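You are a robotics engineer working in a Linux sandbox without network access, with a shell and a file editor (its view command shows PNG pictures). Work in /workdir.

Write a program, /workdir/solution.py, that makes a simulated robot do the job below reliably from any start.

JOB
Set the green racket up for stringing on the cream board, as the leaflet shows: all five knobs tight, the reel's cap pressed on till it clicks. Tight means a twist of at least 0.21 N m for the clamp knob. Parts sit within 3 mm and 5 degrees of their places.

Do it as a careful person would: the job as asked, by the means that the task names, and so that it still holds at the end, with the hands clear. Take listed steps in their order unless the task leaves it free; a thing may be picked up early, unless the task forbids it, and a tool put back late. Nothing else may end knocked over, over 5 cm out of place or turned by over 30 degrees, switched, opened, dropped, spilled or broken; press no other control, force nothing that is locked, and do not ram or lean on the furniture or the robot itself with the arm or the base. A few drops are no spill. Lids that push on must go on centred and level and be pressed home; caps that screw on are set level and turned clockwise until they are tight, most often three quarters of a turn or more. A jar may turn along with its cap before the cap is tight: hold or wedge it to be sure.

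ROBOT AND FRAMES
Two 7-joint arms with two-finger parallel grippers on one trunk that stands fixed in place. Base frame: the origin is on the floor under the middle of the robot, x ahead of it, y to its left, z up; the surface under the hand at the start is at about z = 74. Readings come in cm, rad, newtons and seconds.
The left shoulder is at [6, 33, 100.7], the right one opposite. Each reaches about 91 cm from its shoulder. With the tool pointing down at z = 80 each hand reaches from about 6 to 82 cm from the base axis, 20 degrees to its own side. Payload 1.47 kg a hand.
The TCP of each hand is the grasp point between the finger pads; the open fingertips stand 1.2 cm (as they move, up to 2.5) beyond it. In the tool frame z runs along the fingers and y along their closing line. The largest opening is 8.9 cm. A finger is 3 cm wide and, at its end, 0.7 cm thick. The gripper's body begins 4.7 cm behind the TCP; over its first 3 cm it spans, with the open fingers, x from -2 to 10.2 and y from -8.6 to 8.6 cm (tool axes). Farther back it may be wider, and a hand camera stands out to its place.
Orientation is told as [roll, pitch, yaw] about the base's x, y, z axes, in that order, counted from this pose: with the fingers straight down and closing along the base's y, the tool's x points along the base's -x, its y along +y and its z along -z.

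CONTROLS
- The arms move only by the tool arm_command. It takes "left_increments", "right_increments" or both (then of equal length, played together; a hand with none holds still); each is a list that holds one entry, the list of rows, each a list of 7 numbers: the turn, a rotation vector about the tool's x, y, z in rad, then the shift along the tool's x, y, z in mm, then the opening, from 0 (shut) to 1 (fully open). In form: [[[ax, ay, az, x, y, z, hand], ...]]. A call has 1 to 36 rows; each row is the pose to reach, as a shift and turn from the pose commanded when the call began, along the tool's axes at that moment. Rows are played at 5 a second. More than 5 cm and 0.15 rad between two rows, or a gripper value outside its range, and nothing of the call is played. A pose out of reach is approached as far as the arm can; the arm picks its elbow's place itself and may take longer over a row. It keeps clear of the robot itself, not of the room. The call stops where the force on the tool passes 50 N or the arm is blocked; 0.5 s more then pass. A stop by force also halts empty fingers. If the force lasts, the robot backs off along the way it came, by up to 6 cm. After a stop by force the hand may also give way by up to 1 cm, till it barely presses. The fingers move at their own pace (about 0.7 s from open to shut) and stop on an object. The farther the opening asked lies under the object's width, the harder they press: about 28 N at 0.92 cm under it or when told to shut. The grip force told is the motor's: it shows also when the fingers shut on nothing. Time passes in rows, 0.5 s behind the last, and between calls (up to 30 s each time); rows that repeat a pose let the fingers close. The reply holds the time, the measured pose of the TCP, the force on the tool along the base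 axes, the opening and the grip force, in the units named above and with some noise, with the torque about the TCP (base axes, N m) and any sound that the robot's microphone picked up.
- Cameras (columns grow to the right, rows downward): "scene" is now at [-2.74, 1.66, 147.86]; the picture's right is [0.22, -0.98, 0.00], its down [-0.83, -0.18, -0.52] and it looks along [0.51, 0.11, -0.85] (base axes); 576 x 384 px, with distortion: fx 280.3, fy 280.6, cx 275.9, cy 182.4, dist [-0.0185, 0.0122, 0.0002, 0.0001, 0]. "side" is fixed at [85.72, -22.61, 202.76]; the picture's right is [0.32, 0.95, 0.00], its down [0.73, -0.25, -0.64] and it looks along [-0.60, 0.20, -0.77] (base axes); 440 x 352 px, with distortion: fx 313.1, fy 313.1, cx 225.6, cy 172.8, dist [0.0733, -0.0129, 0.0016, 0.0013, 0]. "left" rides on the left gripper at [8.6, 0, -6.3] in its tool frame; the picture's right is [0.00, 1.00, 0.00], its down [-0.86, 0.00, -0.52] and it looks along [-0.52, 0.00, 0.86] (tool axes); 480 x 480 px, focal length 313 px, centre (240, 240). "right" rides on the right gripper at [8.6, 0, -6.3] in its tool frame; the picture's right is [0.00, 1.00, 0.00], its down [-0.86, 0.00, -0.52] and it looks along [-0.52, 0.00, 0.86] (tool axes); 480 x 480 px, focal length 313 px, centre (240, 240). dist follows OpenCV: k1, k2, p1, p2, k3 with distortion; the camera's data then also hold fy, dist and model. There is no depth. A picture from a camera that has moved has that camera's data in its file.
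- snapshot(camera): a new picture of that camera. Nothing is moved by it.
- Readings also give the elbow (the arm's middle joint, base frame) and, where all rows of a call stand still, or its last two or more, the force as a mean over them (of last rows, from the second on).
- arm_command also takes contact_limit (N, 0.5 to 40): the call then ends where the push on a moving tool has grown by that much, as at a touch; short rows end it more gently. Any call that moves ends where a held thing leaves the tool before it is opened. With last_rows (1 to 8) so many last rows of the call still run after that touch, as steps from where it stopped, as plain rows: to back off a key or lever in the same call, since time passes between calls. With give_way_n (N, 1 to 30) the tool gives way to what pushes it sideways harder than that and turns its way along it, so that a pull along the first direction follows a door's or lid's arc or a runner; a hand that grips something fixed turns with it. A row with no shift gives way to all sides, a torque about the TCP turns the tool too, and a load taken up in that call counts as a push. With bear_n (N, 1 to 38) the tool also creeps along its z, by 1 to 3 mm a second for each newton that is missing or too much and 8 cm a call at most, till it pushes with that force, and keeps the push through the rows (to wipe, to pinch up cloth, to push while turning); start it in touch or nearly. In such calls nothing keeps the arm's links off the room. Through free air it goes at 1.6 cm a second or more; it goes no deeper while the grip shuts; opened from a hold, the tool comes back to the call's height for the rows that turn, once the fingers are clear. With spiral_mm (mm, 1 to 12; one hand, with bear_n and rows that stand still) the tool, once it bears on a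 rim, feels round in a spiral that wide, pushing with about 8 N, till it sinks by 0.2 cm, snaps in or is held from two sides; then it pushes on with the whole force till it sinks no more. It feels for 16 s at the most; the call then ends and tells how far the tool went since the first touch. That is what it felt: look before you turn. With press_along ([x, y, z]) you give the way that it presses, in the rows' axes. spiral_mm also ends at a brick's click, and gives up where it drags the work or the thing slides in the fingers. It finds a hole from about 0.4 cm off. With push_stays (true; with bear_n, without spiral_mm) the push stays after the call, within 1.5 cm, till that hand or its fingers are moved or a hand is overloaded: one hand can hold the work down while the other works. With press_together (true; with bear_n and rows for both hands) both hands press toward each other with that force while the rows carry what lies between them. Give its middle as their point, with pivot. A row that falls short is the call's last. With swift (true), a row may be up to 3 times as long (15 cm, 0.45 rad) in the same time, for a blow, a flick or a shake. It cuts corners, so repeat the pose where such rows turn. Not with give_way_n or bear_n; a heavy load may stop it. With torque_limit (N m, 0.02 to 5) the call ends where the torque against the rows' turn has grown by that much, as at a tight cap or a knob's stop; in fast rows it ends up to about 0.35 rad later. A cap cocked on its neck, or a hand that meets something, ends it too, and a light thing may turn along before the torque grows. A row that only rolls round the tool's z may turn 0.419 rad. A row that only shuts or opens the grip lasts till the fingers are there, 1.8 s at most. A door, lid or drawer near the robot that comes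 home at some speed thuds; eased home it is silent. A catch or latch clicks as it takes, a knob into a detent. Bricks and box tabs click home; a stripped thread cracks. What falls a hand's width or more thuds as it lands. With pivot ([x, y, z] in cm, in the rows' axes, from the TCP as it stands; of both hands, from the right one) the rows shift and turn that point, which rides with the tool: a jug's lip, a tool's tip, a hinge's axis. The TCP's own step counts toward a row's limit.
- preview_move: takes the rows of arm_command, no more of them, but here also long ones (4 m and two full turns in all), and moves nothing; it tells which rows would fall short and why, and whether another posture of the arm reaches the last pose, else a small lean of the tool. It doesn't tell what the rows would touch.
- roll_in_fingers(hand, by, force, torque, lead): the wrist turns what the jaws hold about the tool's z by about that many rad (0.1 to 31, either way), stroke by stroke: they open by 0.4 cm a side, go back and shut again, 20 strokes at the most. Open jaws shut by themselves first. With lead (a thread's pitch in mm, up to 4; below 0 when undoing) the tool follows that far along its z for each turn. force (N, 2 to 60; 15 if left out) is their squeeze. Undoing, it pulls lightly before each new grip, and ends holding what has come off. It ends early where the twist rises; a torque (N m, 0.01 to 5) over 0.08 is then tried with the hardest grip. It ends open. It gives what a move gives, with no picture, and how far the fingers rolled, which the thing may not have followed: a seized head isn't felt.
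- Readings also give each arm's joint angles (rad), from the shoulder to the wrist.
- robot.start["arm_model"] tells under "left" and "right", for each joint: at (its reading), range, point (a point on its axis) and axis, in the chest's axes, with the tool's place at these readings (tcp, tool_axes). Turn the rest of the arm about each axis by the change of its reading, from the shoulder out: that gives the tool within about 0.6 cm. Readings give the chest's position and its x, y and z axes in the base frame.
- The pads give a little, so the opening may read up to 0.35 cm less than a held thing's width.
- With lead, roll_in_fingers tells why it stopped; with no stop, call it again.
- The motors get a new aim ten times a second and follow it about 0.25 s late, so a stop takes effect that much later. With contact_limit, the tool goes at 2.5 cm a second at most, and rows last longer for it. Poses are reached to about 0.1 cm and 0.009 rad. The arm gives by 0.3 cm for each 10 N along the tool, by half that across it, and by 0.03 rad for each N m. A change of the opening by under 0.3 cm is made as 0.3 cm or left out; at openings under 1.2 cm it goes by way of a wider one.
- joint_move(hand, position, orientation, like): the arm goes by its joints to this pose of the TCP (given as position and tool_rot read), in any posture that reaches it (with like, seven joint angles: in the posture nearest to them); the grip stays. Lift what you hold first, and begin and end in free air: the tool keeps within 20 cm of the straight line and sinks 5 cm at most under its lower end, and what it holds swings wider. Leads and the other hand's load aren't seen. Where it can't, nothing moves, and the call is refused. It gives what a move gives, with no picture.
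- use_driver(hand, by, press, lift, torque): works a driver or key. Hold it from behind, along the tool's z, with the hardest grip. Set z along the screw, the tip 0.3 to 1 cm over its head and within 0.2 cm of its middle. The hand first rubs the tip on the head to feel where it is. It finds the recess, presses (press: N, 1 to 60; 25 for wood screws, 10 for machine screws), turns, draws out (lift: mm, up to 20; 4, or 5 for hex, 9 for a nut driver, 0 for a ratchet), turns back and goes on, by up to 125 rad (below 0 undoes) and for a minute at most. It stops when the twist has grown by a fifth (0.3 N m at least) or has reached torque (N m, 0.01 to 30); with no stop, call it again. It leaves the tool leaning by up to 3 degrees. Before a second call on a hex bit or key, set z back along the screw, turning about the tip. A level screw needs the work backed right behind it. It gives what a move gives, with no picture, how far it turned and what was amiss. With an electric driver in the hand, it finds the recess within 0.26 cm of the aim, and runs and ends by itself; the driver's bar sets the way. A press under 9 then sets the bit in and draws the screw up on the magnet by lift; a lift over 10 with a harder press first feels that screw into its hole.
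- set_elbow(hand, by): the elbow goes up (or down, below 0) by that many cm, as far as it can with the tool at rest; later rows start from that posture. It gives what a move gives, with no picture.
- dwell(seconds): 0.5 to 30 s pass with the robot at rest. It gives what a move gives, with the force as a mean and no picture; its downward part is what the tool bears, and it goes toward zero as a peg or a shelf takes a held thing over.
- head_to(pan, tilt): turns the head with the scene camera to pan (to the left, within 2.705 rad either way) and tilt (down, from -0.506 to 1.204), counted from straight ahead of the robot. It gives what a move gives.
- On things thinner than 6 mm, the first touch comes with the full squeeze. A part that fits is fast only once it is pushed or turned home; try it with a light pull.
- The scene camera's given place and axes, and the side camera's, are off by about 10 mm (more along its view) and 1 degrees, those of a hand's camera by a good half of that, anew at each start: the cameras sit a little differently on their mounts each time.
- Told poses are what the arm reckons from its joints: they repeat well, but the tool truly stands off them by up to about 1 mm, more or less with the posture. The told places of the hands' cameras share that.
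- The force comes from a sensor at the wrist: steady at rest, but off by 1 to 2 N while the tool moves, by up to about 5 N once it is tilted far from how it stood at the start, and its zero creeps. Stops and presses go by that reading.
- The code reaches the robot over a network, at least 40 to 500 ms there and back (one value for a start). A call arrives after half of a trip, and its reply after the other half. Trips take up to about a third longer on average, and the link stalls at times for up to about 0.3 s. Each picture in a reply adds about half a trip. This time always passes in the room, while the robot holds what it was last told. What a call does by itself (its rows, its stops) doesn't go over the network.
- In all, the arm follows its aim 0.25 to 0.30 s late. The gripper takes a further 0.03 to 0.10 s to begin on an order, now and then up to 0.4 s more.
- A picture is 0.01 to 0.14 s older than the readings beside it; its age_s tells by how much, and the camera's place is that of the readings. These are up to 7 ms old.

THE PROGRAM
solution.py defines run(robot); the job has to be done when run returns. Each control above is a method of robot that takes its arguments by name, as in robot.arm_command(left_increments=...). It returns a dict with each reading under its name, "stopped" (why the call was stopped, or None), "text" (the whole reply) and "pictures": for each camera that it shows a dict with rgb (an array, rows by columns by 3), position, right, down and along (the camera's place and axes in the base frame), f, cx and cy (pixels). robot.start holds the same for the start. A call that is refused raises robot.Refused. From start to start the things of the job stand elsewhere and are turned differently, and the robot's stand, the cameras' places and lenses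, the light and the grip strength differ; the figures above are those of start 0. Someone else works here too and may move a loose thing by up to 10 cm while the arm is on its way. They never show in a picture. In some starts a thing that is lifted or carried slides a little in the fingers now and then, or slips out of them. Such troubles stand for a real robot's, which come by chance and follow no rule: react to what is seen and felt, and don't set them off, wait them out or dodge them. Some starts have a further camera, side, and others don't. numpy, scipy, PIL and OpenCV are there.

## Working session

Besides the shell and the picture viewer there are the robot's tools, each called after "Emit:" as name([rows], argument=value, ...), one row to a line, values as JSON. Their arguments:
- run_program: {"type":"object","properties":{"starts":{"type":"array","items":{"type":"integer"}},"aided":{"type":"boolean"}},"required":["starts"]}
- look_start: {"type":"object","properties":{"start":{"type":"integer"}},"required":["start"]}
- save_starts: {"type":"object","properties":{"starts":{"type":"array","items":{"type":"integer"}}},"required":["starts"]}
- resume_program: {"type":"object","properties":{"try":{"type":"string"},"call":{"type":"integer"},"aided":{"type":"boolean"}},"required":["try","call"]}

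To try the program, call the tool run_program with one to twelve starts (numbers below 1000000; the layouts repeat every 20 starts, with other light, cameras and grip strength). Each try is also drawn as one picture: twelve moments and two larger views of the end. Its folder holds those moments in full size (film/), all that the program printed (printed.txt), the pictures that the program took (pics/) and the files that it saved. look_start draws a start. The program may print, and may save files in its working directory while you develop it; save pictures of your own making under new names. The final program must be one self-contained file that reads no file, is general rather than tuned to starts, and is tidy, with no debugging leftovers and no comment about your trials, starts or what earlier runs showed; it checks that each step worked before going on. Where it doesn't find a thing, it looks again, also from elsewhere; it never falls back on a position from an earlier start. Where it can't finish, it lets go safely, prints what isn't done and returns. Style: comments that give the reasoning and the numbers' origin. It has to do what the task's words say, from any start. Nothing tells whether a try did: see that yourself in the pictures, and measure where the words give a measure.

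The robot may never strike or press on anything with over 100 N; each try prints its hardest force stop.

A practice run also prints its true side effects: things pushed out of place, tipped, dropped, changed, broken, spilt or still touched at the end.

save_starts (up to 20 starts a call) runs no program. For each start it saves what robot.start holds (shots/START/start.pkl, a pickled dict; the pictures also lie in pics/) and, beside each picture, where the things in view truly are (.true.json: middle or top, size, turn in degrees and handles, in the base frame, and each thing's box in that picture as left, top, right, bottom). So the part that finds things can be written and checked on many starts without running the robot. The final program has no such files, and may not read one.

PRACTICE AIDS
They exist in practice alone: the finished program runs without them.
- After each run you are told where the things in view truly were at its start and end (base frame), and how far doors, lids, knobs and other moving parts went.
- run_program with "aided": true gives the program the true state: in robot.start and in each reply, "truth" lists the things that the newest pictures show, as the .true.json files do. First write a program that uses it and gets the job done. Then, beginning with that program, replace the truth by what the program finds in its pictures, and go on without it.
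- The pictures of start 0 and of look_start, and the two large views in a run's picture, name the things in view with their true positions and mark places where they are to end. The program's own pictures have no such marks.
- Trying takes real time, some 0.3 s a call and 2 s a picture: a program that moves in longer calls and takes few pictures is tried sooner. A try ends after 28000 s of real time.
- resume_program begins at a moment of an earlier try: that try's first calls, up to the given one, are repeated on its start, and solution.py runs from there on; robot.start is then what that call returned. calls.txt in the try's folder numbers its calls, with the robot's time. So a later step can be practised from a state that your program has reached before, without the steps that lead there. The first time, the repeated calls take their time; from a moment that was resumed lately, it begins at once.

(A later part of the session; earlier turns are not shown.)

```bash
cd /workdir; for s in 2 4 7 8; do echo "=== $s"; grep -E "nip|HEARD|PRINT|STOP|REFUSED|misfit|weighed|empty" runs/017_start$s/log.txt | grep -v "PRINT Done" | cut -c1-230; done
```

```text
=== 2
264/46 HEARD thud joint_move
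264/46 STOP joint_move stopped (right hand): the held thing left the tool; the commanded pose is now the measured one
264/46 PRINT Trying again, since the right arm was held up on its way.
334/48 STOP arm_command stopped in row 3 (left hand): it sank and bears again, or is held from two sides; the commanded pose is now the measured one
505/57    empty [ 18.37 -10.25   2.67] F[-0.4  0.3  0.3] T[-0.06 -0.05  0.02] w2.54/0.0  
511/57    weighed [ 18.03 -31.4   10.65] F[-0.3  0.2 -0.9] T[-0.11 -0.02  0.02] w0.7/27.5   grip y [ 0.   21.14  1.78]
558/57 misfit [[0.03, -0.04, 0.01], [-0.01, -0.04, 0.02], [0.03, 0.02, -0.09], [-0.01, 0.02, -0.08], [0.1, -0.01, -0.04]]
639/58 STOP arm_command stopped in row 3 (left hand): it sank and bears again, or is held from two sides; the commanded pose is now the measured one
683/59 STOP arm_command stopped in row 3 (left hand): it sank and bears again, or is held from two sides; the commanded pose is now the measured one
773/61 PRINT Trying again, since the grip on a pad was 2.9 wide.
841/65 PRINT Trying again, since the grip on a pad was 2.9 wide.
936/70 STOP arm_command stopped in row 3 (left hand): it sank and bears again, or is held from two sides; the commanded pose is now the measured one
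1139/74   nip True [0.03, 0.18, 0.24, 0.18, 0.23, 0.28, 0.35]
1338/79   nip True [0.02, 0.17, 0.08, 0.26, 0.12, 0.26, 0.14, 0.33, 0.34]
1557/84   nip True [0.02, 0.1, 0.1, 0.07, 0.11, 0.03, -0.05, -0.06, 0.11, 0.18, 0.25, 0.15, 0.34]
1773/90   nip True [0.01, 0.19, 0.25, 0.07, 0.17, 0.23, 0.05, 0.15, 0.08, 0.03, 0.0, -0.08, 0.08, -0.18, -0.09, 0.11, 0.18, 0.35]
1994/93   nip True [0.0, -0.1, -0.07, -0.1, -0.07, 0.1, 0.04, 0.06, 0.09, -0.01, 0.1, 0.09, 0.17, 0.05, 0.29, 0.12]
2071/97 STOP arm_command stopped in row 3 (left hand): it sank and bears again, or is held from two sides; the commanded pose is now the measured one
2119/98 STOP arm_command stopped in row 3 (left hand): it sank and bears again, or is held from two sides; the commanded pose is now the measured one
2203/101 PRINT Trying again, since a ring did not go over its stud.
2304/105 STOP arm_command stopped in row 3 (left hand): it sank and bears again, or is held from two sides; the commanded pose is now the measured one
2362/108 STOP arm_command stopped in row 3 (left hand): it sank and bears again, or is held from two sides; the commanded pose is now the measured one
2390/108 HEARD snap arm_command
2392/108 PRINT The racket is set up for stringing.
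=== 4
172/44 PRINT Trying again, since a post was not where it had been seen.
381/63    empty [20.51 -9.27  2.72] F[-0.2  0.2  0.3] T[-0.02 -0.03  0.  ] w2.55/0.1  
386/63    weighed [ 20.13 -30.34  10.69] F[ 0.2  0.1 -0.8] T[-0.08  0.03 -0.01] w0.72/28.1   grip y [-0.   21.07  1.72]
422/64 misfit [[-0.08, -0.11, -0.03], [-0.16, -0.11, -0.02], [-0.08, 0.0, -0.04], [-0.16, 0.0, -0.02], [0.05, -0.05, -0.07]]
558/67 STOP arm_command stopped in row 3 (left hand): it sank and bears again, or is held from two sides; the commanded pose is now the measured one
767/75   nip True [0.0, 0.1, 0.15, 0.16, 0.24, 0.28, 0.26, 0.26, 0.27, 0.23, 0.2]
939/80   nip True [-0.01, -0.13, 0.05, 0.2, 0.07, 0.07, 0.28, 0.26, 0.34]
1121/85   nip True [-0.01, 0.09, 0.07, 0.06, -0.02, 0.07, -0.04, -0.13, -0.06, 0.13, 0.18, 0.22, 0.17, 0.32]
1290/90   nip True [0.01, 0.2, 0.24, 0.18, 0.25, 0.24, 0.32, 0.3, 0.26, 0.3, 0.3, 0.33]
1470/93   nip True [0.02, 0.14, 0.14, 0.1, -0.03, 0.08, -0.08, -0.13, 0.15, 0.08, 0.21, 0.07, -0.08, -0.03, -0.0, 0.26, 0.29, 0.12]
1491/94 PRINT Trying again, since a reel has turned in the fingers.
1510/94 PRINT Trying again, since a reel was not where it had been seen.
1650/107 STOP arm_command stopped in row 3 (left hand): it sank and bears again, or is held from two sides; the commanded pose is now the measured one
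1673/107 HEARD snap arm_command
1675/107 PRINT The racket is set up for stringing.
=== 7
80/26 REFUSED joint_move was refused: it found no way there; nothing moved
82/26 REFUSED joint_move was refused: it found no way there; nothing moved
84/26 REFUSED joint_move was refused: it found no way there; nothing moved
84/26 REFUSED joint_move was refused: it found no way there; nothing moved
84/26 PRINT A view was left out: joint_move was refused: it found no way there; nothing moved
186/43 HEARD thud joint_move
186/43 STOP joint_move stopped (right hand): the held thing left the tool; the commanded pose is now the measured one
186/43 PRINT A view was left out: the right arm was held up on its way
196/46 PRINT Trying again, since a post slipped out of the fingers.
236/50 STOP joint_move stopped (left hand): the held thing left the tool; the commanded pose is now the measured one
236/50 PRINT Trying again, since the left arm was held up on its way.
325/57 STOP arm_command stopped in row 3 (left hand): it sank and bears again, or is held from two sides; the commanded pose is now the measured one
361/61 STOP arm_command stopped in row 3 (left hand): it sank and bears again, or is held from two sides; the commanded pose is now the measured one
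393/63 STOP arm_command stopped in row 3 (left hand): it sank and bears again, or is held from two sides; the commanded pose is now the measured one
463/70    empty [ 19.01 -10.27   2.73] F[-0.1 -0.4  0.1] T[ 0.03 -0.01 -0.01] w2.48/0.0  
467/70    weighed [ 19.42 -31.35  10.91] F[-0.1  0.  -1. ] T[-0.09 -0.02 -0.01] w0.7/28.3   grip y [-0.   21.12  1.79]
502/70 misfit [[-0.0, -0.09, -0.0], [-0.08, -0.09, 0.0], [-0.0, 0.04, -0.03], [-0.08, 0.04, -0.02], [0.15, -0.03, -0.02]]
591/72 PRINT Trying again, since the grip on a pad was 2.8 wide.
877/84   nip True [-0.03, 0.08, 0.17, 0.14, 0.2, 0.19, 0.26, 0.25, 0.22, 0.29]
1038/89   nip True [-0.04, 0.0, -0.08, -0.04, -0.1, -0.11, -0.1, 0.1, 0.18, 0.16, 0.19, 0.13, 0.25, 0.12]
1279/99   nip True [0.01, 0.14, 0.13, 0.17, 0.3, 0.16]
1444/106   nip True [0.01, -0.08, 0.12, 0.23, 0.05, 0.1, 0.09, 0.15, 0.2, 0.3, 0.4]
1662/112   nip True [-0.02, 0.02, 0.08, 0.13, 0.19, 0.08, 0.1, 0.14, -0.01, -0.07, 0.01, -0.04, -0.16, -0.14, -0.11, -0.11, -0.03, 0.12, 0.09, 0.12, 0.15, 0.23, 0.27, 0.28, 0.3]
1704/115 PRINT Trying again, since the left arm was held up on its way.
1762/119 STOP arm_command stopped in row 3 (left hand): it sank and bears again, or is held from two sides; the commanded pose is now the measured one
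1801/119 STOP arm_command stopped in row 3 (left hand): it sank and bears again, or is held from two sides; the commanded pose is now the measured one
1815/119 STOP arm_command stopped in row 3 (left hand): it sank and bears again, or is held from two sides; the commanded pose is now the measured one
1849/120 STOP arm_command stopped in row 3 (left hand): it sank and bears again, or is held from two sides; the commanded pose is now the measured one
1864/120 STOP arm_command stopped in row 3 (left hand): it sank and bears again, or is held from two sides; the commanded pose is now the measured one
1880/120 HEARD snap arm_command
1882/120 PRINT The racket is set up for stringing.
=== 8
254/47 STOP arm_command stopped in row 3 (left hand): it sank and bears again, or is held from two sides; the commanded pose is now the measured one
292/51 STOP arm_command stopped in row 3 (left hand): it sank and bears again, or is held from two sides; the commanded pose is now the measured one
434/65    empty [19.72 -8.88  2.77] F[ 0.  -0.2  0. ] T[ 0.03  0.   -0.01] w2.49/0.0  
439/65    weighed [ 19.76 -30.04  10.39] F[ 0.1 -0.1 -1.4] T[-0.06  0.01 -0.01] w0.73/20.7   grip y [-0.   21.12  1.72]
475/66 misfit [[0.05, 0.06, -0.05], [0.08, 0.06, -0.02], [0.05, 0.01, -0.05], [0.08, 0.01, -0.02], [-0.0, 0.04, -0.1]]
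568/67 STOP arm_command stopped in row 3 (left hand): it sank and bears again, or is held from two sides; the commanded pose is now the measured one
608/71 STOP arm_command stopped in row 3 (left hand): it sank and bears again, or is held from two sides; the commanded pose is now the measured one
610/71 PRINT Trying again, since a pad did not go over its stud.
657/71 STOP arm_command stopped in row 3 (left hand): it sank and bears again, or is held from two sides; the commanded pose is now the measured one
955/78   nip False [-0.01, 0.17, 0.08, 0.11, 0.08, 0.03, 0.03, 0.02, 0.03, -0.04, -0.04, -0.1, -0.11, 0.01, 0.16, 0.16, 0.19, 0.23, 0.25, 0.22, 0.25, 0.28, 0.23, 0.23, 0.24]
972/78   nip True [-0.02, 0.29]
1143/85   nip True [-0.01, -0.12, 0.07, 0.11, 0.15, 0.13, 0.19, 0.19, 0.2, 0.26, 0.3]
1183/86 STOP arm_command stopped in row 3 (left hand): it sank and bears again, or is held from two sides; the commanded pose is now the measured one
1218/86 STOP arm_command stopped in row 3 (left hand): it sank and bears again, or is held from two sides; the commanded pose is now the measured one
1353/94   nip True [-0.01, 0.11, 0.14, 0.19, 0.25, 0.25, 0.25, 0.2, 0.12]
1393/95 STOP arm_command stopped in row 3 (left hand): it sank and bears again, or is held from two sides; the commanded pose is now the measured one
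1533/101   nip True [-0.0, 0.14, 0.13, 0.19, 0.21, 0.25, 0.29, 0.26, 0.28, 0.26, 0.2]
1575/102 STOP arm_command stopped in row 3 (left hand): it sank and bears again, or is held from two sides; the commanded pose is now the measured one
1717/104   nip True [-0.01, -0.05, 0.1, 0.02, 0.14, 0.17, 0.13, 0.18, 0.13, 0.26, 0.32]
1802/108 STOP arm_command stopped in row 3 (left hand): it sank and bears again, or is held from two sides; the commanded pose is now the measured one
1836/109 STOP arm_command stopped in row 3 (left hand): it sank and bears again, or is held from two sides; the commanded pose is now the measured one
1859/109 HEARD snap arm_command
1861/109 PRINT The racket is set up for stringing.
```

```bash
cd /workdir; cut -c1-250 runs/017_start11/log.txt | grep -v "PRINT Done" | head -150
```

```text
31/3 calibrated left 6 [61.16  2.36 76.15] 0.0055
50/28 survey [66.89 52.39 76.15] [7, 8, 9, 10, 11] saddle[57.5 60.3 76.3]t0m0.82 bar[77.4 53.  75.4]t0m0.94 knob[54.2 54.1 75. ]t0m0.65 reel[57.4 46.2 75.5]t0m0.76 ring[61.3 53.1 74.5]t0m0.92 cap[71.  41.8 75.8]t0m0.61
95/28 calibrated right 5 [61.21  2.36 76.06] 0.0101
113/39 survey [ 60.55 -31.64  76.06] [17, 18, 19, 20, 21] saddle[57.5 60.3 76.3]t0m0.82 bar[77.4 53.  75.4]t0m0.94 knob[54.2 54.1 75. ]t0m0.65 reel[57.4 46.2 75.5]t0m0.76 ring[61.3 53.1 74.5]t0m0.92 cap[71.  41.8 75.8]t0m0.61 post[ 63.6 -18.   77.1]t
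113/42 racket (array([ 81.01, -28.16,  77.02]), array([ 0.,  0., -0.]), np.float64(0.66))
113/42 == post [10.4   6.82] 0
113/46 plan  right post[ 63.6 -18.   77.1]t0m0.69 cost2.5 tilt0.39/0.39 open5.2 sweep0.3 tip [ 0.06 -0.04  2.42] goal [71.54  9.29 76.06]
137/46    confirm v 22 sup0.67 d(tool) [-0.04 -0.02  0.02] rot [ 0. -0.  0.]
146/46  taken [  2.05 -20.45   9.36] F[-0.1 -0.2 -0.6] T[ 0.03 -0.04  0.03] w3.27/23.6  
152/46    load v 23 sup0.67
152/46    slide_on v 23 sup0.74 d(tool) [-0.02 -0.03  0.01] rot [-0. -0. -0.]
162/46    feel False short 0.51 [10.5   6.81  0.01] F[-0.8 -0.9  4.2] T[-0.07  0.05  0.01] w3.25/24.2  
165/46    load v 24 sup0.62
173/46    feel True short 0.47 [10.46  6.79 -0.03] F[-0.1 -0.2  0.1] T[ 0.05 -0.02  0.03] w3.2/24.1 stopped in row 30 (right h
178/46    fit_on v 25 sup0.57 d(tool) [ 0.01 -0.01  0.02] rot [-0. -0. -0.]
178/46 == post [10.4  -6.82] 0
178/51 plan  right post[ 63.5 -29.6  77.1]t0m0.62 cost1.4 tilt0.13/0.13 open5.2 sweep1.8 tip [-0.01  0.01  2.48] goal [71.67 -4.35 76.06]
187/51    confirm v 26 sup0.79 d(tool) [-0.   -0.01 -0.  ] rot [-0. -0. -0.]
194/51  taken [  2.01 -32.06   9.42] F[ 0.  -0.5 -0.4] T[0.08 0.   0.  ] w3.27/23.8  
199/51    load v 27 sup0.64
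199/51    slide_on v 27 sup0.52 d(tool) [-0.06  0.02 -0.01] rot [0. 0. 0.]
207/51    feel True short 1.58 [10.36 -6.81  1.08] F[-0.1 -0.3 -0.1] T[ 0.05 -0.01  0.02] w3.27/23.9 stopped in row 27 (right 
215/51 STOP arm_command stopped in row 3 (right hand): it sank and bears again, or is held from two sides; the commanded pose is now the measured one
215/51    bear 8.0 {'spiral_mm': 4.0} [10.41 -6.86 -0.1 ] F[ 0.2 -0.4  0.1] T[ 0.06 -0.01  0.02] w3.15/24.3 stopped in row 3 (right hand): it sank and bears again, or is held from two sides; the commanded pose is now t  []
219/51    fit_on v 28 sup0.55 d(tool) [-0.09 -0.02  0.07] rot [ 0. -0. -0.]
219/51 == post [-10.4    6.82] 0
219/52 plan  right post[ 64.6 -41.7  76.3]t0m0.58 cost0.7 tilt0.00/0.00 open5.2 sweep5.5 tip [0.   0.   2.37] goal [50.74  9.08 76.06]
228/52    confirm v 29 sup0.64 d(tool) [ 0.05 -0.02  0.  ] rot [-0. -0. -0.]
235/52  taken [  2.75 -44.19   9.46] F[-0.1 -0.5 -0.7] T[ 0.09 -0.01  0.01] w3.35/24.3  
241/52    load v 30 sup0.65
241/52    slide_on v 30 sup0.59 d(tool) [-0.01 -0.02  0.  ] rot [0. 0. 0.]
249/52    feel True short 1.63 [-10.4    6.77   1.13] F[0.6 0.3 0.3] T[ 0.05 -0.01  0.01] w3.35/24.1 stopped in row 27 (right 
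251/52 STOP arm_command stopped in row 3 (right hand): it sank and bears again, or is held from two sides; the commanded pose is now the measured one
251/52    bear 8.0 {'spiral_mm': 4.0} [-10.33   6.89  -0.02] F[-0.3 -0.5  0.4] T[ 0.07 -0.08  0.01] w3.35/24.1 stopped in row 3 (right hand): it sank and bears again, or is held from two sides; the commanded pose is now t  []
256/52    fit_on v 31 sup0.49 d(tool) [-0.04 -0.02  0.04] rot [ 0. -0.  0.]
256/52 == post [-10.4   -6.82] 0
270/53 plan  right post[ 68.  -25.5  76.7]t22m0.66 cost1.9 tilt0.26/0.13 open5.2 sweep5.5 tip [ 0.46 -0.12  2.42] goal [50.88 -4.56 76.06]
278/53    confirm v 35 sup0.70 d(tool) [ 0.07 -0.01 -0.02] rot [ 0.   -0.    0.01]
286/53  taken [  5.73 -27.84  10.05] F[ 0.1 -0.4 -1.1] T[ 0.09  0.05 -0.02] w3.33/23.4  
290/53    load v 36 sup0.56
290/53    slide_on v 36 sup0.52 d(tool) [-0.   -0.05 -0.  ] rot [0. 0. 0.]
298/53    feel True short 0.49 [-10.42  -6.72  -0.01] F[ 0.1 -0.5 -0.1] T[0.07 0.05 0.01] w3.33/23.3 stopped in row 30 (right 
302/53    fit_on v 37 sup0.59 d(tool) [-0.05  0.02  0.01] rot [ 0. -0. -0.]
302/53 == saddle [ 0.   32.25] 0
302/54 plan  left saddle[57.5 60.3 76.3]t0m0.82 cost0.5 tilt0.00/0.00 open5.2 sweep0.0 tip [0.   0.   2.46] goal [60.88 34.61 76.06]
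314/54    confirm v 38 sup0.87 d(tool) [ 0.04 -0.03 -0.  ] rot [-0.  0.  0.]
321/54  taken [-3.41 57.88  9.37] F[-0.4  0.  -2. ] T[ 0.01 -0.08 -0.02] w3.4/24.3  
327/54    load v 39 sup0.85
327/54    slide_on v 39 sup0.18 d(tool) [ 0.11 -0.04 -0.  ] rot [0. 0. 0.]
341/57 follow [61.16  2.36 76.14] 0.0053
349/57    load v 43 sup0.84
357/57    feel True short 0.54 [ 0.04 32.24  0.04] F[-0.5 -0.1 -2.1] T[ 0.02 -0.08  0.  ] w3.4/24.4 stopped in row 30 (left ha
362/57    fit_on v 44 sup0.79 d(tool) [-0.03 -0.    0.11] rot [0. 0. 0.]
362/60 plan  left ring[61.3 53.1 74.5]t0m0.92 cost0.0 tilt0.00/0.00 open4.6 sweep5.5 tip [0.   0.   0.17] goal [53.   27.   76.06]
375/60    confirm v 45 sup0.89 d(tool) [-0.06 -0.02 -0.  ] rot [ 0.  0. -0.]
382/60  taken [ 0.4  50.71  9.28] F[-0.4  0.   0.1] T[ 0.02 -0.05  0.  ] w2.6/23.9  
388/61    load v 46 sup0.78
391/61    feel True short 0.67 [-7.99 24.69 -0.02] F[-0.2 -0.1  0.2] T[ 0.02 -0.03 -0.01] w2.6/23.9 stopped in row 12 (left ha
394/61 plan  right racket[ 81.  -28.2  77. ]t0m1.00 cost1.3 tilt0.39/0.40 open2.5 sweep0.0 tip [ 0.27 19.88 -0.72] goal [61.21  2.36 80.06]
409/61    confirm v 47 sup0.76 d(tool) [ 0.07 -0.13  0.04] rot [-0.   -0.   -0.01]
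414/61    empty [ 19.17 -11.36   2.59] F[-0.1 -0.5 -0.2] T[ 0.08 -0.03  0.02] w2.52/0.2  
419/61  taken [ 19.69 -30.71  10.82] F[ 0.  -0.5 -1.2] T[ 0.   -0.02  0.02] w0.72/24.4  
420/61    weighed [ 19.71 -30.72  10.91] F[-0.1 -0.6 -1. ] T[ 0.01 -0.02  0.02] w0.72/23.5   grip y [-0.59 19.41  1.56]
425/61    load v 48 sup0.65
428/61    load v 49 sup0.66
435/61    feel False short -0.02 [-0.03  0.05  5.46] F[-0.4 -0.3 -0.7] T[-0.04 -0.05  0.  ] w0.72/24.0  
441/61    feel False short 0.27 [-0.    0.02  3.98] F[-0.3 -0.6  2.5] T[ 0.02 -0.02 -0.02] w0.72/23.8  
465/61 misfit [[-0.01, 0.0, -0.02], [-0.02, 0.0, -0.04], [-0.01, 0.02, 0.0], [-0.02, 0.02, -0.02], [0.0, 0.01, 0.03]]
465/61 == bar [ 0.   32.25] 0
465/62 plan  left bar[77.4 53.  75.4]t0m0.94 cost2.2 tilt0.26/0.26 open3.9 sweep0.0 tip [0.08 0.   0.62] goal [60.89 34.61 80.46]
472/62    confirm v 53 sup0.93 d(tool) [-0.01  0.01  0.  ] rot [-0.  0. -0.]
479/62  taken [16.5  50.52  9.27] F[-0.2 -0.5 -0.9] T[ 0.08 -0.05  0.  ] w2.6/24.0  
485/62    load v 54 sup0.92
493/62    feel True short 0.51 [ 0.03 32.19  4.41] F[-0.7 -0.1  0.7] T[ 0.01 -0.09 -0.01] w2.6/23.5 stopped in row 13 (left ha
497/62    fit_on v 55 sup0.87 d(tool) [-0.05 -0.01  0.1 ] rot [0. 0. 0.]
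497/62 == pad [10.4   6.82] 0
497/63 plan  left pad[ 52.  -18.   75.3]t0m0.76 cost0.2 tilt0.00/0.00 open5.2 sweep1.6 tip [-0.35  0.35  0.2 ] goal [71.54  9.29 80.66]
507/63    confirm v 56 sup0.90 d(tool) [-0.04 -0.01  0.  ] rot [0. 0. 0.]
513/63  taken [ -9.33 -20.26   9.27] F[-0.4 -0.1 -0.6] T[ 0.01 -0.05 -0.01] w3.08/23.9  
517/63    load v 57 sup0.71
525/63    feel True short 0.35 [10.38  6.85  4.45] F[-0.5 -0.3  0.8] T[ 0.06 -0.02  0.  ] w3.4/23.4 stopped in row 12 (left ha
529/63    fit_on v 58 sup0.80 d(tool) [-0.08 -0.01  0.09] rot [-0.  0. -0.]
529/63 == pad [10.4  -6.82] 0
529/63 plan  right pad[ 51.2 -30.1  75.3]t0m0.81 cost0.7 tilt0.13/0.13 open5.2 sweep1.8 tip [-0.06  0.01  0.31] goal [71.67 -4.35 80.66]
542/63    confirm v 59 sup0.79 d(tool) [-0.01 -0.01 -0.  ] rot [-0.  0.  0.]
545/64 PRINT Trying again, since the grip on a pad was 2.9 wide.
566/68 survey [ 51.25 -30.06  75.26] [60, 61, 62, 63, 64] knob[54.2 54.1 75. ]t0m0.65 reel[57.4 46.2 75.5]t0m0.76 cap[71.  41.8 75.8]t0m0.61 pad[ 53.  -50.9  74.5]t0m0.82 ring[53.  27.  76.5]t0m1.00 pad[ 52.  -23.7  75.3]t0m0.83 knob[ 58.2 -41.1  74.
566/68 == pad [10.4  -6.82] 1
566/69 plan  right pad[ 51.2 -30.   75.3]t0m0.83 cost1.0 tilt0.13/0.13 open5.2 sweep0.5 tip [0.04 0.02 0.42] goal [71.67 -4.35 80.66]
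578/69    confirm v 65 sup0.81 d(tool) [-0.01 -0.05  0.  ] rot [-0.  0.  0.]
583/69 PRINT Trying again, since the grip on a pad was 2.9 wide.
604/73 survey [ 51.23 -30.03  75.26] [66, 67, 68, 69, 70] knob[54.2 54.1 75. ]t0m0.65 reel[57.4 46.2 75.5]t0m0.76 cap[71.  41.8 75.8]t0m0.61 pad[ 53.  -50.9  74.5]t0m0.82 ring[53.  27.  76.5]t0m1.00 pad[ 52.  -23.7  75.3]t0m0.83 knob[ 58.2 -41.2  74.
604/73 == pad [10.4  -6.82] 2
604/73 plan  right pad[ 51.2 -30.   75.3]t0m0.82 cost1.0 tilt0.13/0.13 open5.2 sweep0.3 tip [-0.48 -0.83  0.32] goal [71.67 -4.35 80.66]
616/73    confirm v 71 sup0.89 d(tool) [-0.07  0.01  0.01] rot [-0.  0. -0.]
623/73  taken [-10.47 -32.4    9.48] F[ 0.1  0.  -0.1] T[ 0.02  0.   -0.02] w3.05/24.0  
630/73    load v 72 sup0.62
634/73    feel True short 2.05 [10.42 -6.86  6.15] F[ 0.4  0.3 -0.2] T[-0.04  0.04 -0.03] w3.27/24.3 stopped in row 6 (right h
652/73    bear 8.0 {'spiral_mm': 4.0} [10.23 -6.92  4.33] F[ 0.2 -0.4  8.8] T[-0.04  0.12 -0.01] w3.15/24.1   []
657/73    fit_on v 73 sup0.60 d(tool) [-0.18 -0.01 -0.02] rot [ 0. -0.  0.]
657/73 == pad [-10.4    6.82] 0
657/74 plan  right pad[ 52.  -23.7  75.3]t0m0.83 cost0.0 tilt0.00/0.00 open5.2 sweep5.5 tip [0.  0.  0.2] goal [50.74  9.08 80.66]
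670/74    confirm v 74 sup0.78 d(tool) [-0.04 -0.02  0.  ] rot [-0.  0. -0.]
676/74  taken [ -9.44 -26.06   9.46] F[ 0.4 -0.2  0.2] T[ 0.04  0.06 -0.01] w3.05/23.9  
682/74    load v 75 sup0.60
686/74    feel True short 0.44 [-10.37   6.84   4.54] F[ 0.4 -0.3  0.8] T[ 0.03  0.05 -0.01] w3.33/24.2 stopped in row 12 (rig
690/74    fit_on v 76 sup0.79 d(tool) [-0.25 -0.02  0.32] rot [ 0.  0. -0.]
690/74 == pad [-10.4   -6.82] 0
690/74 plan  right pad[ 53.  -50.9  74.5]t0m0.82 cost0.0 tilt0.00/0.00 open5.2 sweep5.5 tip [0.  0.  0.2] goal [50.88 -4.56 80.66]
699/74    confirm v 77 sup0.85 d(tool) [-0.06  0.07  0.  ] rot [-0.  0.  0.]
705/74  taken [ -8.8  -53.11   9.34] F[ 0.3 -0.2 -0.3] T[ 0.05  0.02 -0.02] w3.05/23.7  
710/74    load v 78 sup0.58
718/74    feel True short 0.42 [-10.35  -6.8    4.52] F[ 0.2 -0.1  0.5] T[ 0.01  0.06 -0.02] w3.35/24.0 stopped in row 12 (rig
722/74    fit_on v 79 sup0.82 d(tool) [-0.26 -0.05  0.31] rot [ 0.  0. -0.]
722/74 == knob [10.4   6.82] 0
722/74 plan  left knob[54.2 54.1 75. ]t0m0.65 cost0.2 tilt0.00/0.00 open4.8 sweep1.6 tip [0.5 0.  0.5] goal [71.54  9.29 81.66]
736/74    confirm v 80 sup0.73 d(tool) [ 0.02 -0.04 -0.  ] rot [-0.  0.  0.]
744/74  taken [-6.87 51.68  9.21] F[-0.6 -0.1 -0.2] T[ 0.01 -0.08 -0.01] w3.12/23.8  
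749/75    load v 81 sup0.76 SLID [-0.04  0.   -0.15] [0.   0.07 0.  ]
755/75    feel True short 0.72 [10.49  6.9   6.47] F[0.2 0.1 0.5] T[-0.02 -0.08  0.  ] w3.08/23.9 stopped in row 4 (left hand)
762/75 STOP arm_command stopped in row 3 (left hand): it sank and bears again, or is held from two sides; the commanded pose is now the measured one
762/75    bear 8.0 {'spiral_mm': 4.0} [10.36  6.73  6.42] F[-2.4 -0.9  1.3] T[-0.04 -0.06  0.01] w2.92/23.8 stopped in row 3 (left hand): it sank and bears again, or is held from two sides; the commanded pose is now th  []
764/75    load v 82 sup0.82 SLID [0.25 0.   0.01] [0.   0.11 0.  ]
770/75    feel True short 0.86 [10.5   6.58  6.61] F[  6.1  -0.1 -11.4] T[ 0.12  0.   -0.02] w2.92/24.1 stopped in row 6 (left
775/75 STOP arm_command stopped in row 3 (left hand): it sank and bears again, or is held from two sides; the commanded pose is now the measured one
775/75    bear 8.0 {'spiral_mm': 4.0} [10.59  6.57  6.46] F[-1.2  1.  -3.4] T[ 0.07  0.04 -0.01] w2.95/23.8 stopped in row 3 (left hand): it sank and bears again, or is held from two sides; the commanded pose is now th  []
777/75    load v 83 sup0.85 SLID [ 0.19  0.   -0.04] [0.   0.11 0.  ]
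780/75 STOP arm_command stopped in row 1 (left hand): the arm was blocked; the commanded pose is now the measured one
780/75 PRINT A view was left out: the left arm was held up on its way
782/75 PRINT A view was left out: the left arm was held up on its way
783/75 STOP arm_command stopped in row 1 (left hand): the arm was blocked; the commanded pose is now the measured one
783/75 PRINT A view was left out: the left arm was held up on its way
783/75 follow [61.16  2.36 76.14] 0.0053
785/75 PRINT Trying again, since the left arm was held up on its way.
790/75 STOP arm_command stopped in row 1 (left hand): the force on the tool passed its limit at 50 N (the readings are from after the stop); the commanded pose is now the measured one
792/75    feel True short 7.56 [ 7.64 15.65  5.45] F[-8.7  1.3 -3. ] T[ 0.01 -0.18 -0.01] w2.88/23.8 stopped in row 3 (left ha
814/77 survey [70.69  8.99 88.08] [84, 85, 86, 87, 88] reel[57.4 46.2 75.5]t0m0.76 cap[71.  41.8 75.8]t0m0.61 ring[53.2 27.  76.5]t0m1.00 knob[ 58.2 -41.2  74.9]t0m0.66 knob[ 57.7 -29.6  75.7]t0m0.47 knob[ 57.8 -18.   75.7]t0m0.70 knob[ 57.8 -23.8  7
833/78 survey [66.71 52.42 76.06] [89, 90, 91, 92, 93] ring[53.2 27.  76.5]t0m1.00 knob[ 58.2 -41.2  74.9]t0m0.66 knob[ 57.7 -29.6  75.7]t0m0.47 knob[ 57.8 -18.   75.7]t0m0.70 knob[ 57.8 -23.8  75.7]t0m0.63 cap[71.2 41.7 75.7]t0m0.67 reel[56.3 48.9 7
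859/80 survey [ 60.54 -31.64  76.06] [94, 95, 96, 97, 98] ring[53.2 27.  76.5]t0m1.00 cap[71.2 41.7 75.7]t0m0.67 reel[56.3 48.9 75.5]t0m0.71 knob[ 58.2 -41.2  74.9]t0m0.60 knob[ 57.7 -29.6  75.7]t0m0.67 knob[ 57.8 -18.   75.7]t0m0.65 knob[ 57.8 -23.8
885/81 survey [76.91 32.52 76.06] [99, 100, 101, 102, 103] ring[53.2 27.1 76.5]t0m1.00 reel[56.3 48.9 75.5]t0m0.71 knob[ 58.2 -41.2  74.9]t0m0.60 knob[ 57.7 -29.6  75.7]t0m0.67 knob[ 57.8 -18.   75.7]t0m0.65 knob[ 57.8 -23.8  75.7]t0m0.65 cap[71.3 41
904/85 survey [61.11 12.36 76.06] [104, 105, 106, 107, 108] reel[56.3 48.9 75.5]t0m0.71 knob[ 58.2 -41.2  74.9]t0m0.60 knob[ 57.7 -29.6  75.7]t0m0.67 knob[ 57.7 -18.1  75.7]t0m0.65 knob[ 57.8 -23.8  75.7]t0m0.65 cap[71.3 41.8 75.7]t0m0.75 ring[47.3 3
929/88 survey [ 75.4  -17.5   76.06] [109, 110, 111, 112, 113] reel[56.3 48.9 75.5]t0m0.71 knob[ 58.2 -41.2  74.9]t0m0.60 cap[71.3 41.8 75.7]t0m0.75 ring[47.3 32.3 76.7]t0m0.93 knob[ 57.8 -29.7  75.7]t0m0.50 knob[ 57.8 -18.1  75.7]t0m0.62 knob[ 57.8 
956/89 survey [62.54 70.38 76.06] [114, 115, 116, 117, 118] reel[56.3 48.9 75.5]t0m0.71 knob[ 58.2 -41.2  74.9]t0m0.60 cap[71.3 41.8 75.7]t0m0.75 ring[47.3 32.3 76.7]t0m0.93 knob[ 57.8 -29.7  75.7]t0m0.50 knob[ 57.8 -18.1  75.7]t0m0.62 knob[ 57.8 -23
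979/92 survey [ 61.72 -49.63  76.06] [119, 120, 121, 122, 123] reel[56.3 48.9 75.5]t0m0.71 cap[71.3 41.8 75.7]t0m0.75 ring[47.3 32.3 76.7]t0m0.93 knob[ 57.7 -18.1  75.7]t0m0.62 knob[ 57.7 -23.9  75.7]t0m0.56 knob[ 58.2 -41.2  74.9]t0m0.64 knob[ 57.7 
979/92 == knob [10.4   6.82] 1
979/92 plan  left knob[ 57.7 -18.1  75.7]t0m0.62 cost0.7 tilt0.13/0.13 open4.8 sweep2.9 tip [-0.06 -0.1   0.51] goal [71.54  9.29 81.66]
995/92    confirm v 124 sup0.74 d(tool) [-0.11 -0.1  -0.01] rot [-0. -0.  0.]
1002/92  taken [ -3.5  -20.3    9.19] F[-0.5 -0.5 -0.5] T[ 0.08 -0.09  0.01] w2.92/23.8  
1007/92    load v 125 sup0.77
1012/92    feel False short -0.12 [10.41  6.77  5.63] F[-0.2  0.3  0.3] T[-0.05 -0.03 -0.01] w2.92/24.2  
```

```bash
cd /workdir; cut -c1-210 runs/017_start10/log.txt | grep -v "PRINT Done" | awk '/== pad/{f=1} f' | sed 's/; the commanded pose is now the measured one//' | head -120
```

```text
465/62 == pad [10.4   6.82] 0
465/62 plan  left pad[ 27.2 -18.5  75.4]t0m0.78 cost0.0 tilt0.00/0.00 open5.2 sweep5.5 tip [0.  0.  0.2] goal [47.71  9.02 80.76]
476/63    confirm v 53 sup0.79 d(tool) [0.13 0.06 0.  ] rot [0. 0. 0.]
480/63 PRINT Trying again, since the grip on a pad was 2.8 wide.
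508/65 survey [ 27.35 -18.46  75.36] [54, 55, 56, 57, 58] knob[33.2 47.3 74.9]t0m0.63 reel[42.8 45.2 76.3]t0m0.70 ring[30.  58.4 74.4]t0m0.89 pad[ 26.9 -36.   75.4]t0m0.84 knob[ 29.4 -41.6  75. ]t0m0.58 cap[44.
508/65 == pad [10.4   6.82] 1
508/66 plan  right pad[ 27.2 -18.6  75.4]t0m0.83 cost0.2 tilt0.00/0.00 open5.2 sweep5.5 tip [0.  0.  0.2] goal [47.71  9.02 80.76]
518/66    confirm v 59 sup0.82 d(tool) [0.03 0.01 0.  ] rot [0. 0. 0.]
522/66 PRINT Trying again, since the grip on a pad was 2.8 wide.
544/68 survey [ 27.22 -18.62  75.36] [60, 61, 62, 63, 64] knob[33.2 47.3 74.9]t0m0.63 reel[42.8 45.2 76.3]t0m0.70 ring[30.  58.4 74.4]t0m0.89 pad[ 26.9 -36.   75.4]t0m0.84 knob[ 29.4 -41.6  75. ]t0m0.58 cap[44.
544/68 == pad [10.4   6.82] 2
544/69 plan  right pad[ 27.3 -18.6  75.4]t0m0.83 cost0.2 tilt0.00/0.00 open5.2 sweep5.5 tip [0.  0.  0.2] goal [47.71  9.02 80.76]
556/69    confirm v 65 sup0.86 d(tool) [ 0.02 -0.03  0.  ] rot [ 0.  0. -0.]
559/69 PRINT Trying again, since the grip on a pad was 2.8 wide.
583/71 survey [ 27.27 -18.61  75.36] [66, 67, 68, 69, 70] knob[33.2 47.3 74.9]t0m0.63 reel[42.8 45.2 76.3]t0m0.70 ring[30.  58.4 74.4]t0m0.89 pad[ 26.9 -36.   75.4]t0m0.84 knob[ 29.4 -41.6  75. ]t0m0.58 cap[44.
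583/71 == pad [10.4   6.82] 3
583/71 plan  right pad[ 27.3 -18.6  75.4]t0m0.84 cost0.3 tilt0.00/0.00 open5.2 sweep5.5 tip [0.  0.  0.2] goal [47.71  9.02 80.76]
595/72    confirm v 71 sup0.81 d(tool) [ 0.01 -0.03  0.  ] rot [0. 0. 0.]
603/72  taken [-11.08 -19.97   9.52] F[0.2 0.5 0.7] T[-0.08  0.02  0.  ] w3.0/28.1  
607/72    load v 72 sup0.68 SLID [-0.    0.    0.02] [ 0.    0.09 -0.  ]
612/72    feel True short 0.47 [10.43  6.78  4.57] F[-0.2  1.   1.1] T[-0.17 -0.03  0.03] w3.36/27.7 stopped in row 12 (right 
616/72    fit_on v 73 sup0.80 d(tool) [-0.24  0.01  0.38] rot [-0.  0. -0.]
616/72 == pad [10.4  -6.82] 0
616/74 plan  right pad[ 26.9 -36.   75.4]t0m0.84 cost1.6 tilt0.13/0.13 open5.2 sweep5.5 tip [ 0.   -0.86  0.41] goal [48.23 -4.61 80.76]
628/74    confirm v 74 sup0.83 d(tool) [0.04 0.03 0.01] rot [ 0.  0. -0.]
635/74  taken [-12.05 -37.29   9.47] F[-0.2  0.6 -0.1] T[-0.09 -0.03  0.  ] w3.05/26.6  
641/74    load v 75 sup0.57 SLID [-0.18 -0.    0.2 ] [ 0.   -0.09 -0.  ]
647/74    feel True short 2.08 [10.44 -6.78  6.18] F[-0.6 -0.3  0.7] T[ 0.02 -0.06  0.  ] w3.0/27.1 stopped in row 7 (right ha
650/74 STOP arm_command stopped in row 3 (right hand): it sank and bears again, or is held from two sides
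650/74    bear 8.0 {'spiral_mm': 4.0} [10.48 -6.83  5.17] F[0.4 0.2 1. ] T[ 0.02 -0.06  0.  ] w3.16/27.9 stopped in row 3 (right hand): it sank and bears again, or is held from two sides; the commanded pose is 
653/74    load v 76 sup0.78 SLID [-0.21  0.   -0.04] [-0.   -0.22  0.  ]
658/74    feel True short 2.01 [10.36 -6.89  6.11] F[-1.  -1.5  1.6] T[ 0.1  -0.05  0.05] w3.16/27.6 stopped in row 7 (right h
667/74 STOP arm_command stopped in row 3 (right hand): it sank and bears again, or is held from two sides
667/74    bear 8.0 {'spiral_mm': 4.0} [10.2  -6.96  4.16] F[-0.7 -1.5  2.4] T[ 0.11 -0.03  0.05] w3.16/27.9 stopped in row 3 (right hand): it sank and bears again, or is held from two sides; the commanded pose 
669/74    load v 77 sup0.74
684/77 follow [37.58  1.81 76.16] 0.0384
684/77 PRINT Trying again, since a place is out of the right arm's reach.
691/77    load v 81 sup0.86 SLID [ 0.    0.   -0.03] [-0.   -0.11 -0.  ]
694/77    feel False short 0.14 [-7.71 16.51  0.42] F[-0.8 -0.6  3.1] T[-0.06  0.05  0.03] w3.16/27.7  
696/77    feel True short 1.74 [-7.71 16.5   0.42] F[-0.1  0.   0.6] T[-0.04  0.    0.01] w3.16/27.6 stopped in row 2 (right h
722/80 survey [ 30.65   3.23 100.53] [82, 83, 84, 85, 86] knob[33.2 47.3 74.9]t0m0.63 reel[42.8 45.2 76.3]t0m0.70 ring[30.  58.4 74.4]t0m0.89 knob[ 29.4 -41.6  75. ]t0m0.58 cap[44.  17.8 77.1]t0m1.00 pad[ 27.1 
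722/80 == pad [10.4  -6.82] 1
722/81 plan  left pad[ 27.1 -30.2  75.4]t0m0.77 cost0.1 tilt0.00/0.00 open5.2 sweep5.5 tip [0.  0.  0.2] goal [48.23 -4.61 80.76]
736/81    confirm v 87 sup0.81 d(tool) [-0.02 -0.01  0.  ] rot [-0.  0.  0.]
743/81  taken [-11.86 -31.45   9.41] F[-0.6  0.3  0.1] T[-0.03 -0.07  0.01] w3.05/27.4  
747/81    load v 88 sup0.71 SLID [ 0.   -0.    0.02] [-0.    0.09  0.  ]
754/81    feel True short 2.44 [10.47 -6.87  6.54] F[-0.5 -0.2  0.1] T[ 0.02 -0.08 -0.01] w3.05/27.8 stopped in row 5 (left ha
760/81 STOP arm_command stopped in row 3 (left hand): it sank and bears again, or is held from two sides
760/81    bear 8.0 {'spiral_mm': 4.0} [10.22 -6.95  4.51] F[-1.1  0.5  1.8] T[ 0.01 -0.09  0.01] w3.39/27.5 stopped in row 3 (left hand): it sank and bears again, or is held from two sides; the commanded pose i
764/81    fit_on v 89 sup0.80 d(tool) [-0.18 -0.01  0.23] rot [-0.  0. -0.]
764/81 == pad [-10.4    6.82] 0
764/82 plan  left pad[29.2 18.1 76.7]t0m0.86 cost0.0 tilt0.00/0.00 open5.2 sweep5.5 tip [0.  0.  0.2] goal [26.92  8.23 80.76]
774/82    confirm v 90 sup0.76 d(tool) [0.05 0.   0.  ] rot [-0.  0.  0.]
778/82 PRINT Trying again, since the grip on a pad was 2.8 wide.
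800/84 survey [29.12 18.1  76.66] [91, 92, 93, 94, 95] knob[33.2 47.3 74.9]t0m0.63 reel[42.8 45.2 76.3]t0m0.70 ring[30.  58.4 74.4]t0m0.89 knob[ 29.4 -41.6  75. ]t0m0.58 pad[ 27.2 -24.4  75.4]t0m0.78 knob[ 32. 
800/84 == pad [-10.4    6.82] 1
800/84 plan  left pad[29.1 18.1 76.7]t0m0.88 cost0.0 tilt0.00/0.00 open5.2 sweep5.5 tip [0.  0.  0.2] goal [26.92  8.23 80.76]
812/84    confirm v 96 sup0.82 d(tool) [0.04 0.02 0.  ] rot [ 0.  0. -0.]
817/84 PRINT Trying again, since the grip on a pad was 2.8 wide.
839/87 survey [29.1  18.08 76.66] [97, 98, 99, 100, 101] knob[33.2 47.3 74.9]t0m0.63 reel[42.8 45.2 76.3]t0m0.70 ring[30.  58.4 74.4]t0m0.89 knob[ 29.4 -41.6  75. ]t0m0.58 pad[ 27.2 -24.4  75.4]t0m0.78 knob[ 32
839/87 == pad [-10.4    6.82] 2
839/87 plan  left pad[29.2 18.1 76.7]t0m0.87 cost0.0 tilt0.00/0.00 open5.2 sweep5.5 tip [0.  0.  0.2] goal [26.92  8.23 80.76]
850/87    confirm v 102 sup0.69 d(tool) [-0.01 -0.    0.  ] rot [-0.  0. -0.]
854/87 PRINT Trying again, since the grip on a pad was 2.8 wide.
878/89 survey [29.15 18.09 76.66] [103, 104, 105, 106, 107] knob[33.2 47.3 74.9]t0m0.63 reel[42.8 45.2 76.3]t0m0.70 ring[30.  58.4 74.4]t0m0.89 knob[ 29.4 -41.6  75. ]t0m0.58 pad[ 27.2 -24.4  75.4]t0m0.78 knob[
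878/89 == pad [-10.4    6.82] 3
878/90 plan  left pad[29.2 18.1 76.7]t0m0.88 cost0.0 tilt0.00/0.00 open5.2 sweep5.5 tip [0.  0.  0.2] goal [26.92  8.23 80.76]
889/90    confirm v 108 sup0.79 d(tool) [ 0.05 -0.04  0.  ] rot [-0.  0.  0.]
896/90  taken [-7.86 16.61  9.56] F[-0.7  0.  -0.3] T[ 0.   -0.11  0.01] w3.05/26.0  
901/90    load v 109 sup0.61
908/90    feel True short 2.3 [-10.48   6.76   6.4 ] F[-0.5 -0.1 -0.2] T[ 0.03 -0.08  0.  ] w3.05/25.6 stopped in row 5 (left
916/90 STOP arm_command stopped in row 3 (left hand): it sank and bears again, or is held from two sides
916/90    bear 8.0 {'spiral_mm': 4.0} [-10.54   6.68   4.55] F[0.  0.1 0.8] T[ 0.02 -0.04 -0.01] w3.36/27.9 stopped in row 3 (left hand): it sank and bears again, or is held from two sides; the commanded pose i
920/90    fit_on v 110 sup0.85 d(tool) [-0.24  0.    0.25] rot [0. 0. 0.]
920/90 == pad [-10.4   -6.82] 0
920/91 plan  left pad[ 27.2 -24.4  75.4]t0m0.78 cost0.0 tilt0.00/0.00 open5.2 sweep5.5 tip [0.  0.  0.2] goal [27.45 -5.4  80.76]
931/91    confirm v 111 sup0.73 d(tool) [0.04 0.12 0.  ] rot [ 0.  0. -0.]
936/91 PRINT Trying again, since the grip on a pad was 2.8 wide.
962/94 survey [ 27.16 -24.24  75.36] [112, 113, 114, 115, 116] knob[33.2 47.3 74.9]t0m0.63 reel[42.8 45.2 76.3]t0m0.70 ring[30.  58.4 74.4]t0m0.89 knob[ 29.4 -41.7  75. ]t0m0.58 cap[44.  17.9 77.1]t0m0.81 knob[
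962/94 == pad [-10.4   -6.82] 1
962/94 plan  left pad[ 27.2 -24.3  75.4]t0m0.81 cost0.0 tilt0.00/0.00 open5.2 sweep5.5 tip [0.  0.  0.2] goal [27.45 -5.4  80.76]
981/94    confirm v 117 sup0.74 d(tool) [0.01 0.09 0.  ] rot [-0.  0.  0.]
985/94 PRINT Trying again, since the grip on a pad was 2.8 wide.
1010/98 survey [ 27.2  -24.19  75.36] [118, 119, 120, 121, 122] knob[33.2 47.3 74.9]t0m0.63 reel[42.8 45.2 76.3]t0m0.70 ring[30.  58.4 74.4]t0m0.89 knob[ 29.4 -41.7  75. ]t0m0.58 cap[44.  17.9 77.1]t0m0.81 knob
1010/98 == pad [-10.4   -6.82] 2
1010/98 plan  left pad[ 27.2 -24.3  75.4]t0m0.82 cost0.0 tilt0.00/0.00 open5.2 sweep5.5 tip [0.  0.  0.2] goal [27.45 -5.4  80.76]
1029/98    confirm v 123 sup0.78 d(tool) [ 0.09 -0.1  -0.  ] rot [-0.  0.  0.]
1036/98  taken [-11.35 -25.62   9.41] F[-0.3  0.3 -0.6] T[-0.03 -0.06 -0.02] w3.05/26.1  
1040/98    load v 124 sup0.78 SLID [-0.04  0.    0.08] [0.   0.05 0.  ]
1047/98    feel True short 2.39 [-10.35  -6.73   6.49] F[-0.3  0.  -0.2] T[-0.01 -0.05  0.01] w3.05/25.9 stopped in row 5 (left
1056/98 STOP arm_command stopped in row 3 (left hand): it sank and bears again, or is held from two sides
1056/98    bear 8.0 {'spiral_mm': 4.0} [-10.63  -6.82   4.46] F[-0.4  0.5  0.3] T[-0.02 -0.07 -0.01] w3.36/27.8 stopped in row 3 (left hand): it sank and bears again, or is held from two sides; the commanded po
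1059/98    fit_on v 125 sup0.83 d(tool) [-0.14 -0.    0.19] rot [-0. -0. -0.]
1059/98 == knob [10.4   6.82] 0
1059/98 plan  left knob[33.2 47.3 74.9]t0m0.63 cost1.4 tilt0.00/0.00 open4.3 sweep5.5 tip [-0.9   0.    0.91] goal [47.71  9.02 81.76]
1070/99    confirm v 126 sup0.68 d(tool) [ 0.02  0.01 -0.  ] rot [-0.  0. -0.]
1078/99  taken [-2.69 45.54  9.38] F[-0.3  0.  -0.2] T[-0.01 -0.03 -0.01] w3.08/28.1  
1084/99    load v 127 sup0.70
1090/99    feel True short 0.74 [10.53  6.85  6.49] F[-0.3  0.1  0.4] T[ 0.03 -0.03 -0.01] w3.08/28.1 stopped in row 5 (left ha
1096/99 STOP arm_command stopped in row 3 (left hand): it sank and bears again, or is held from two sides
1096/99    bear 8.0 {'spiral_mm': 4.0} [10.25  6.65  6.33] F[0.8 0.1 0.6] T[-0.01 -0.04 -0.03] w2.97/27.4 stopped in row 3 (left hand): it sank and bears again, or is held from two sides; the commanded pose is 
1101/99    spin -2.60 0.13 [10.18  6.68  6.26] F[-2.5  0.9  2.8] T[-0.03 -0.01  0.03] w2.91/27.8  
1103/99    feel True short -0.7 [10.18  6.68  6.27] F[-1.1  0.9 -0.9] T[-0.01 -0.02  0.  ] w2.91/27.7 stopped in row 6 (left ha
1107/99    fit_on v 128 sup0.69 d(tool) [ 0.14  0.02 -0.18] rot [-0.  0. -0.]
1107/105 plan screw left knob[47.5  8.9 82.8]t0m1.00 cost0.5 tilt0.00/0.00 open4.8 sweep5.5 tip [0.   0.   0.91] goal [47.54  8.92 81.9 ]
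1127/105    spin -5.50 0.4 [10.14  6.7   9.12] F[-1.5 -2.8  0.4] T[-0.04  0.05  0.02] w3.16/28.3  
1140/105    spin -5.50 0.4 [10.18  6.7   9.09] F[ 0.4 -1.6 -0.2] T[ 0.05 -0.13  0.01] w3.16/27.6  
1151/105    spin -5.50 0.4 [10.21  6.68  9.07] F[ 1.2 -1.4  0.3] T[ 0.06 -0.05 -0.03] w3.16/27.5  
1162/105    spin -5.50 0.4 [10.21  6.69  9.1 ] F[ 0.2 -0.4 -0.1] T[ 0.01 -0.07  0.  ] w3.16/28.1  
1174/105    spin -5.50 0.4 [10.19  6.7   9.06] F[ 1.1 -1.1  0.1] T[ 0.03 -0.09 -0.03] w3.16/27.4  
1189/105    spin -3.40 0.1 [10.25  6.63  9.13] F[ 3.  -1.4  0. ] T[ 0.11 -0.22  0.02] w3.16/28.5  
1204/105    spin -3.40 0.1 [10.25  6.64  9.16] F[-0.4 -0.4  0.2] T[ 0.01 -0.07 -0.04] w3.08/27.6  
1214/105    spin -3.40 0.1 [10.18  6.62  9.19] F[0.1 0.3 0. ] T[ 0.02 -0.12 -0.17] w2.91/28.2 stopped in row 10 (left hand): the torque grew by the amount asked 
1255/105   nip True [0.0, -0.08, -0.07, 0.08, 0.03, 0.13, 0.12, 0.21, 0.16, 0.19, 0.24, 0.28, 0.24, 0.26, 0.31, 0.33]
1258/105 == knob [10.4  -6.82] 0
1258/106 plan  right knob[ 29.4 -41.7  75. ]t0m0.58 cost0.2 tilt0.00/0.00 open4.8 sweep5.5 tip [ 0.13 -0.48  0.5 ] goal [48.23 -4.61 81.76]
1270/106    confirm v 129 sup0.73 d(tool) [-0.07  0.01  0.  ] rot [ 0.  0. -0.]
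1278/106  taken [ -9.83 -43.17   9.42] F[ 0.3  0.5 -0.4] T[-0.08  0.04  0.02] w3.08/27.8  
1283/106    load v 130 sup0.69 SLID [ 0.12  0.   -0.01] [-0.    0.06  0.  ]
1290/106    feel True short 0.63 [10.49 -6.76  6.38] F[0.6 0.1 0.4] T[-0.05  0.07  0.03] w2.91/27.8 stopped in row 6 (right hand
```

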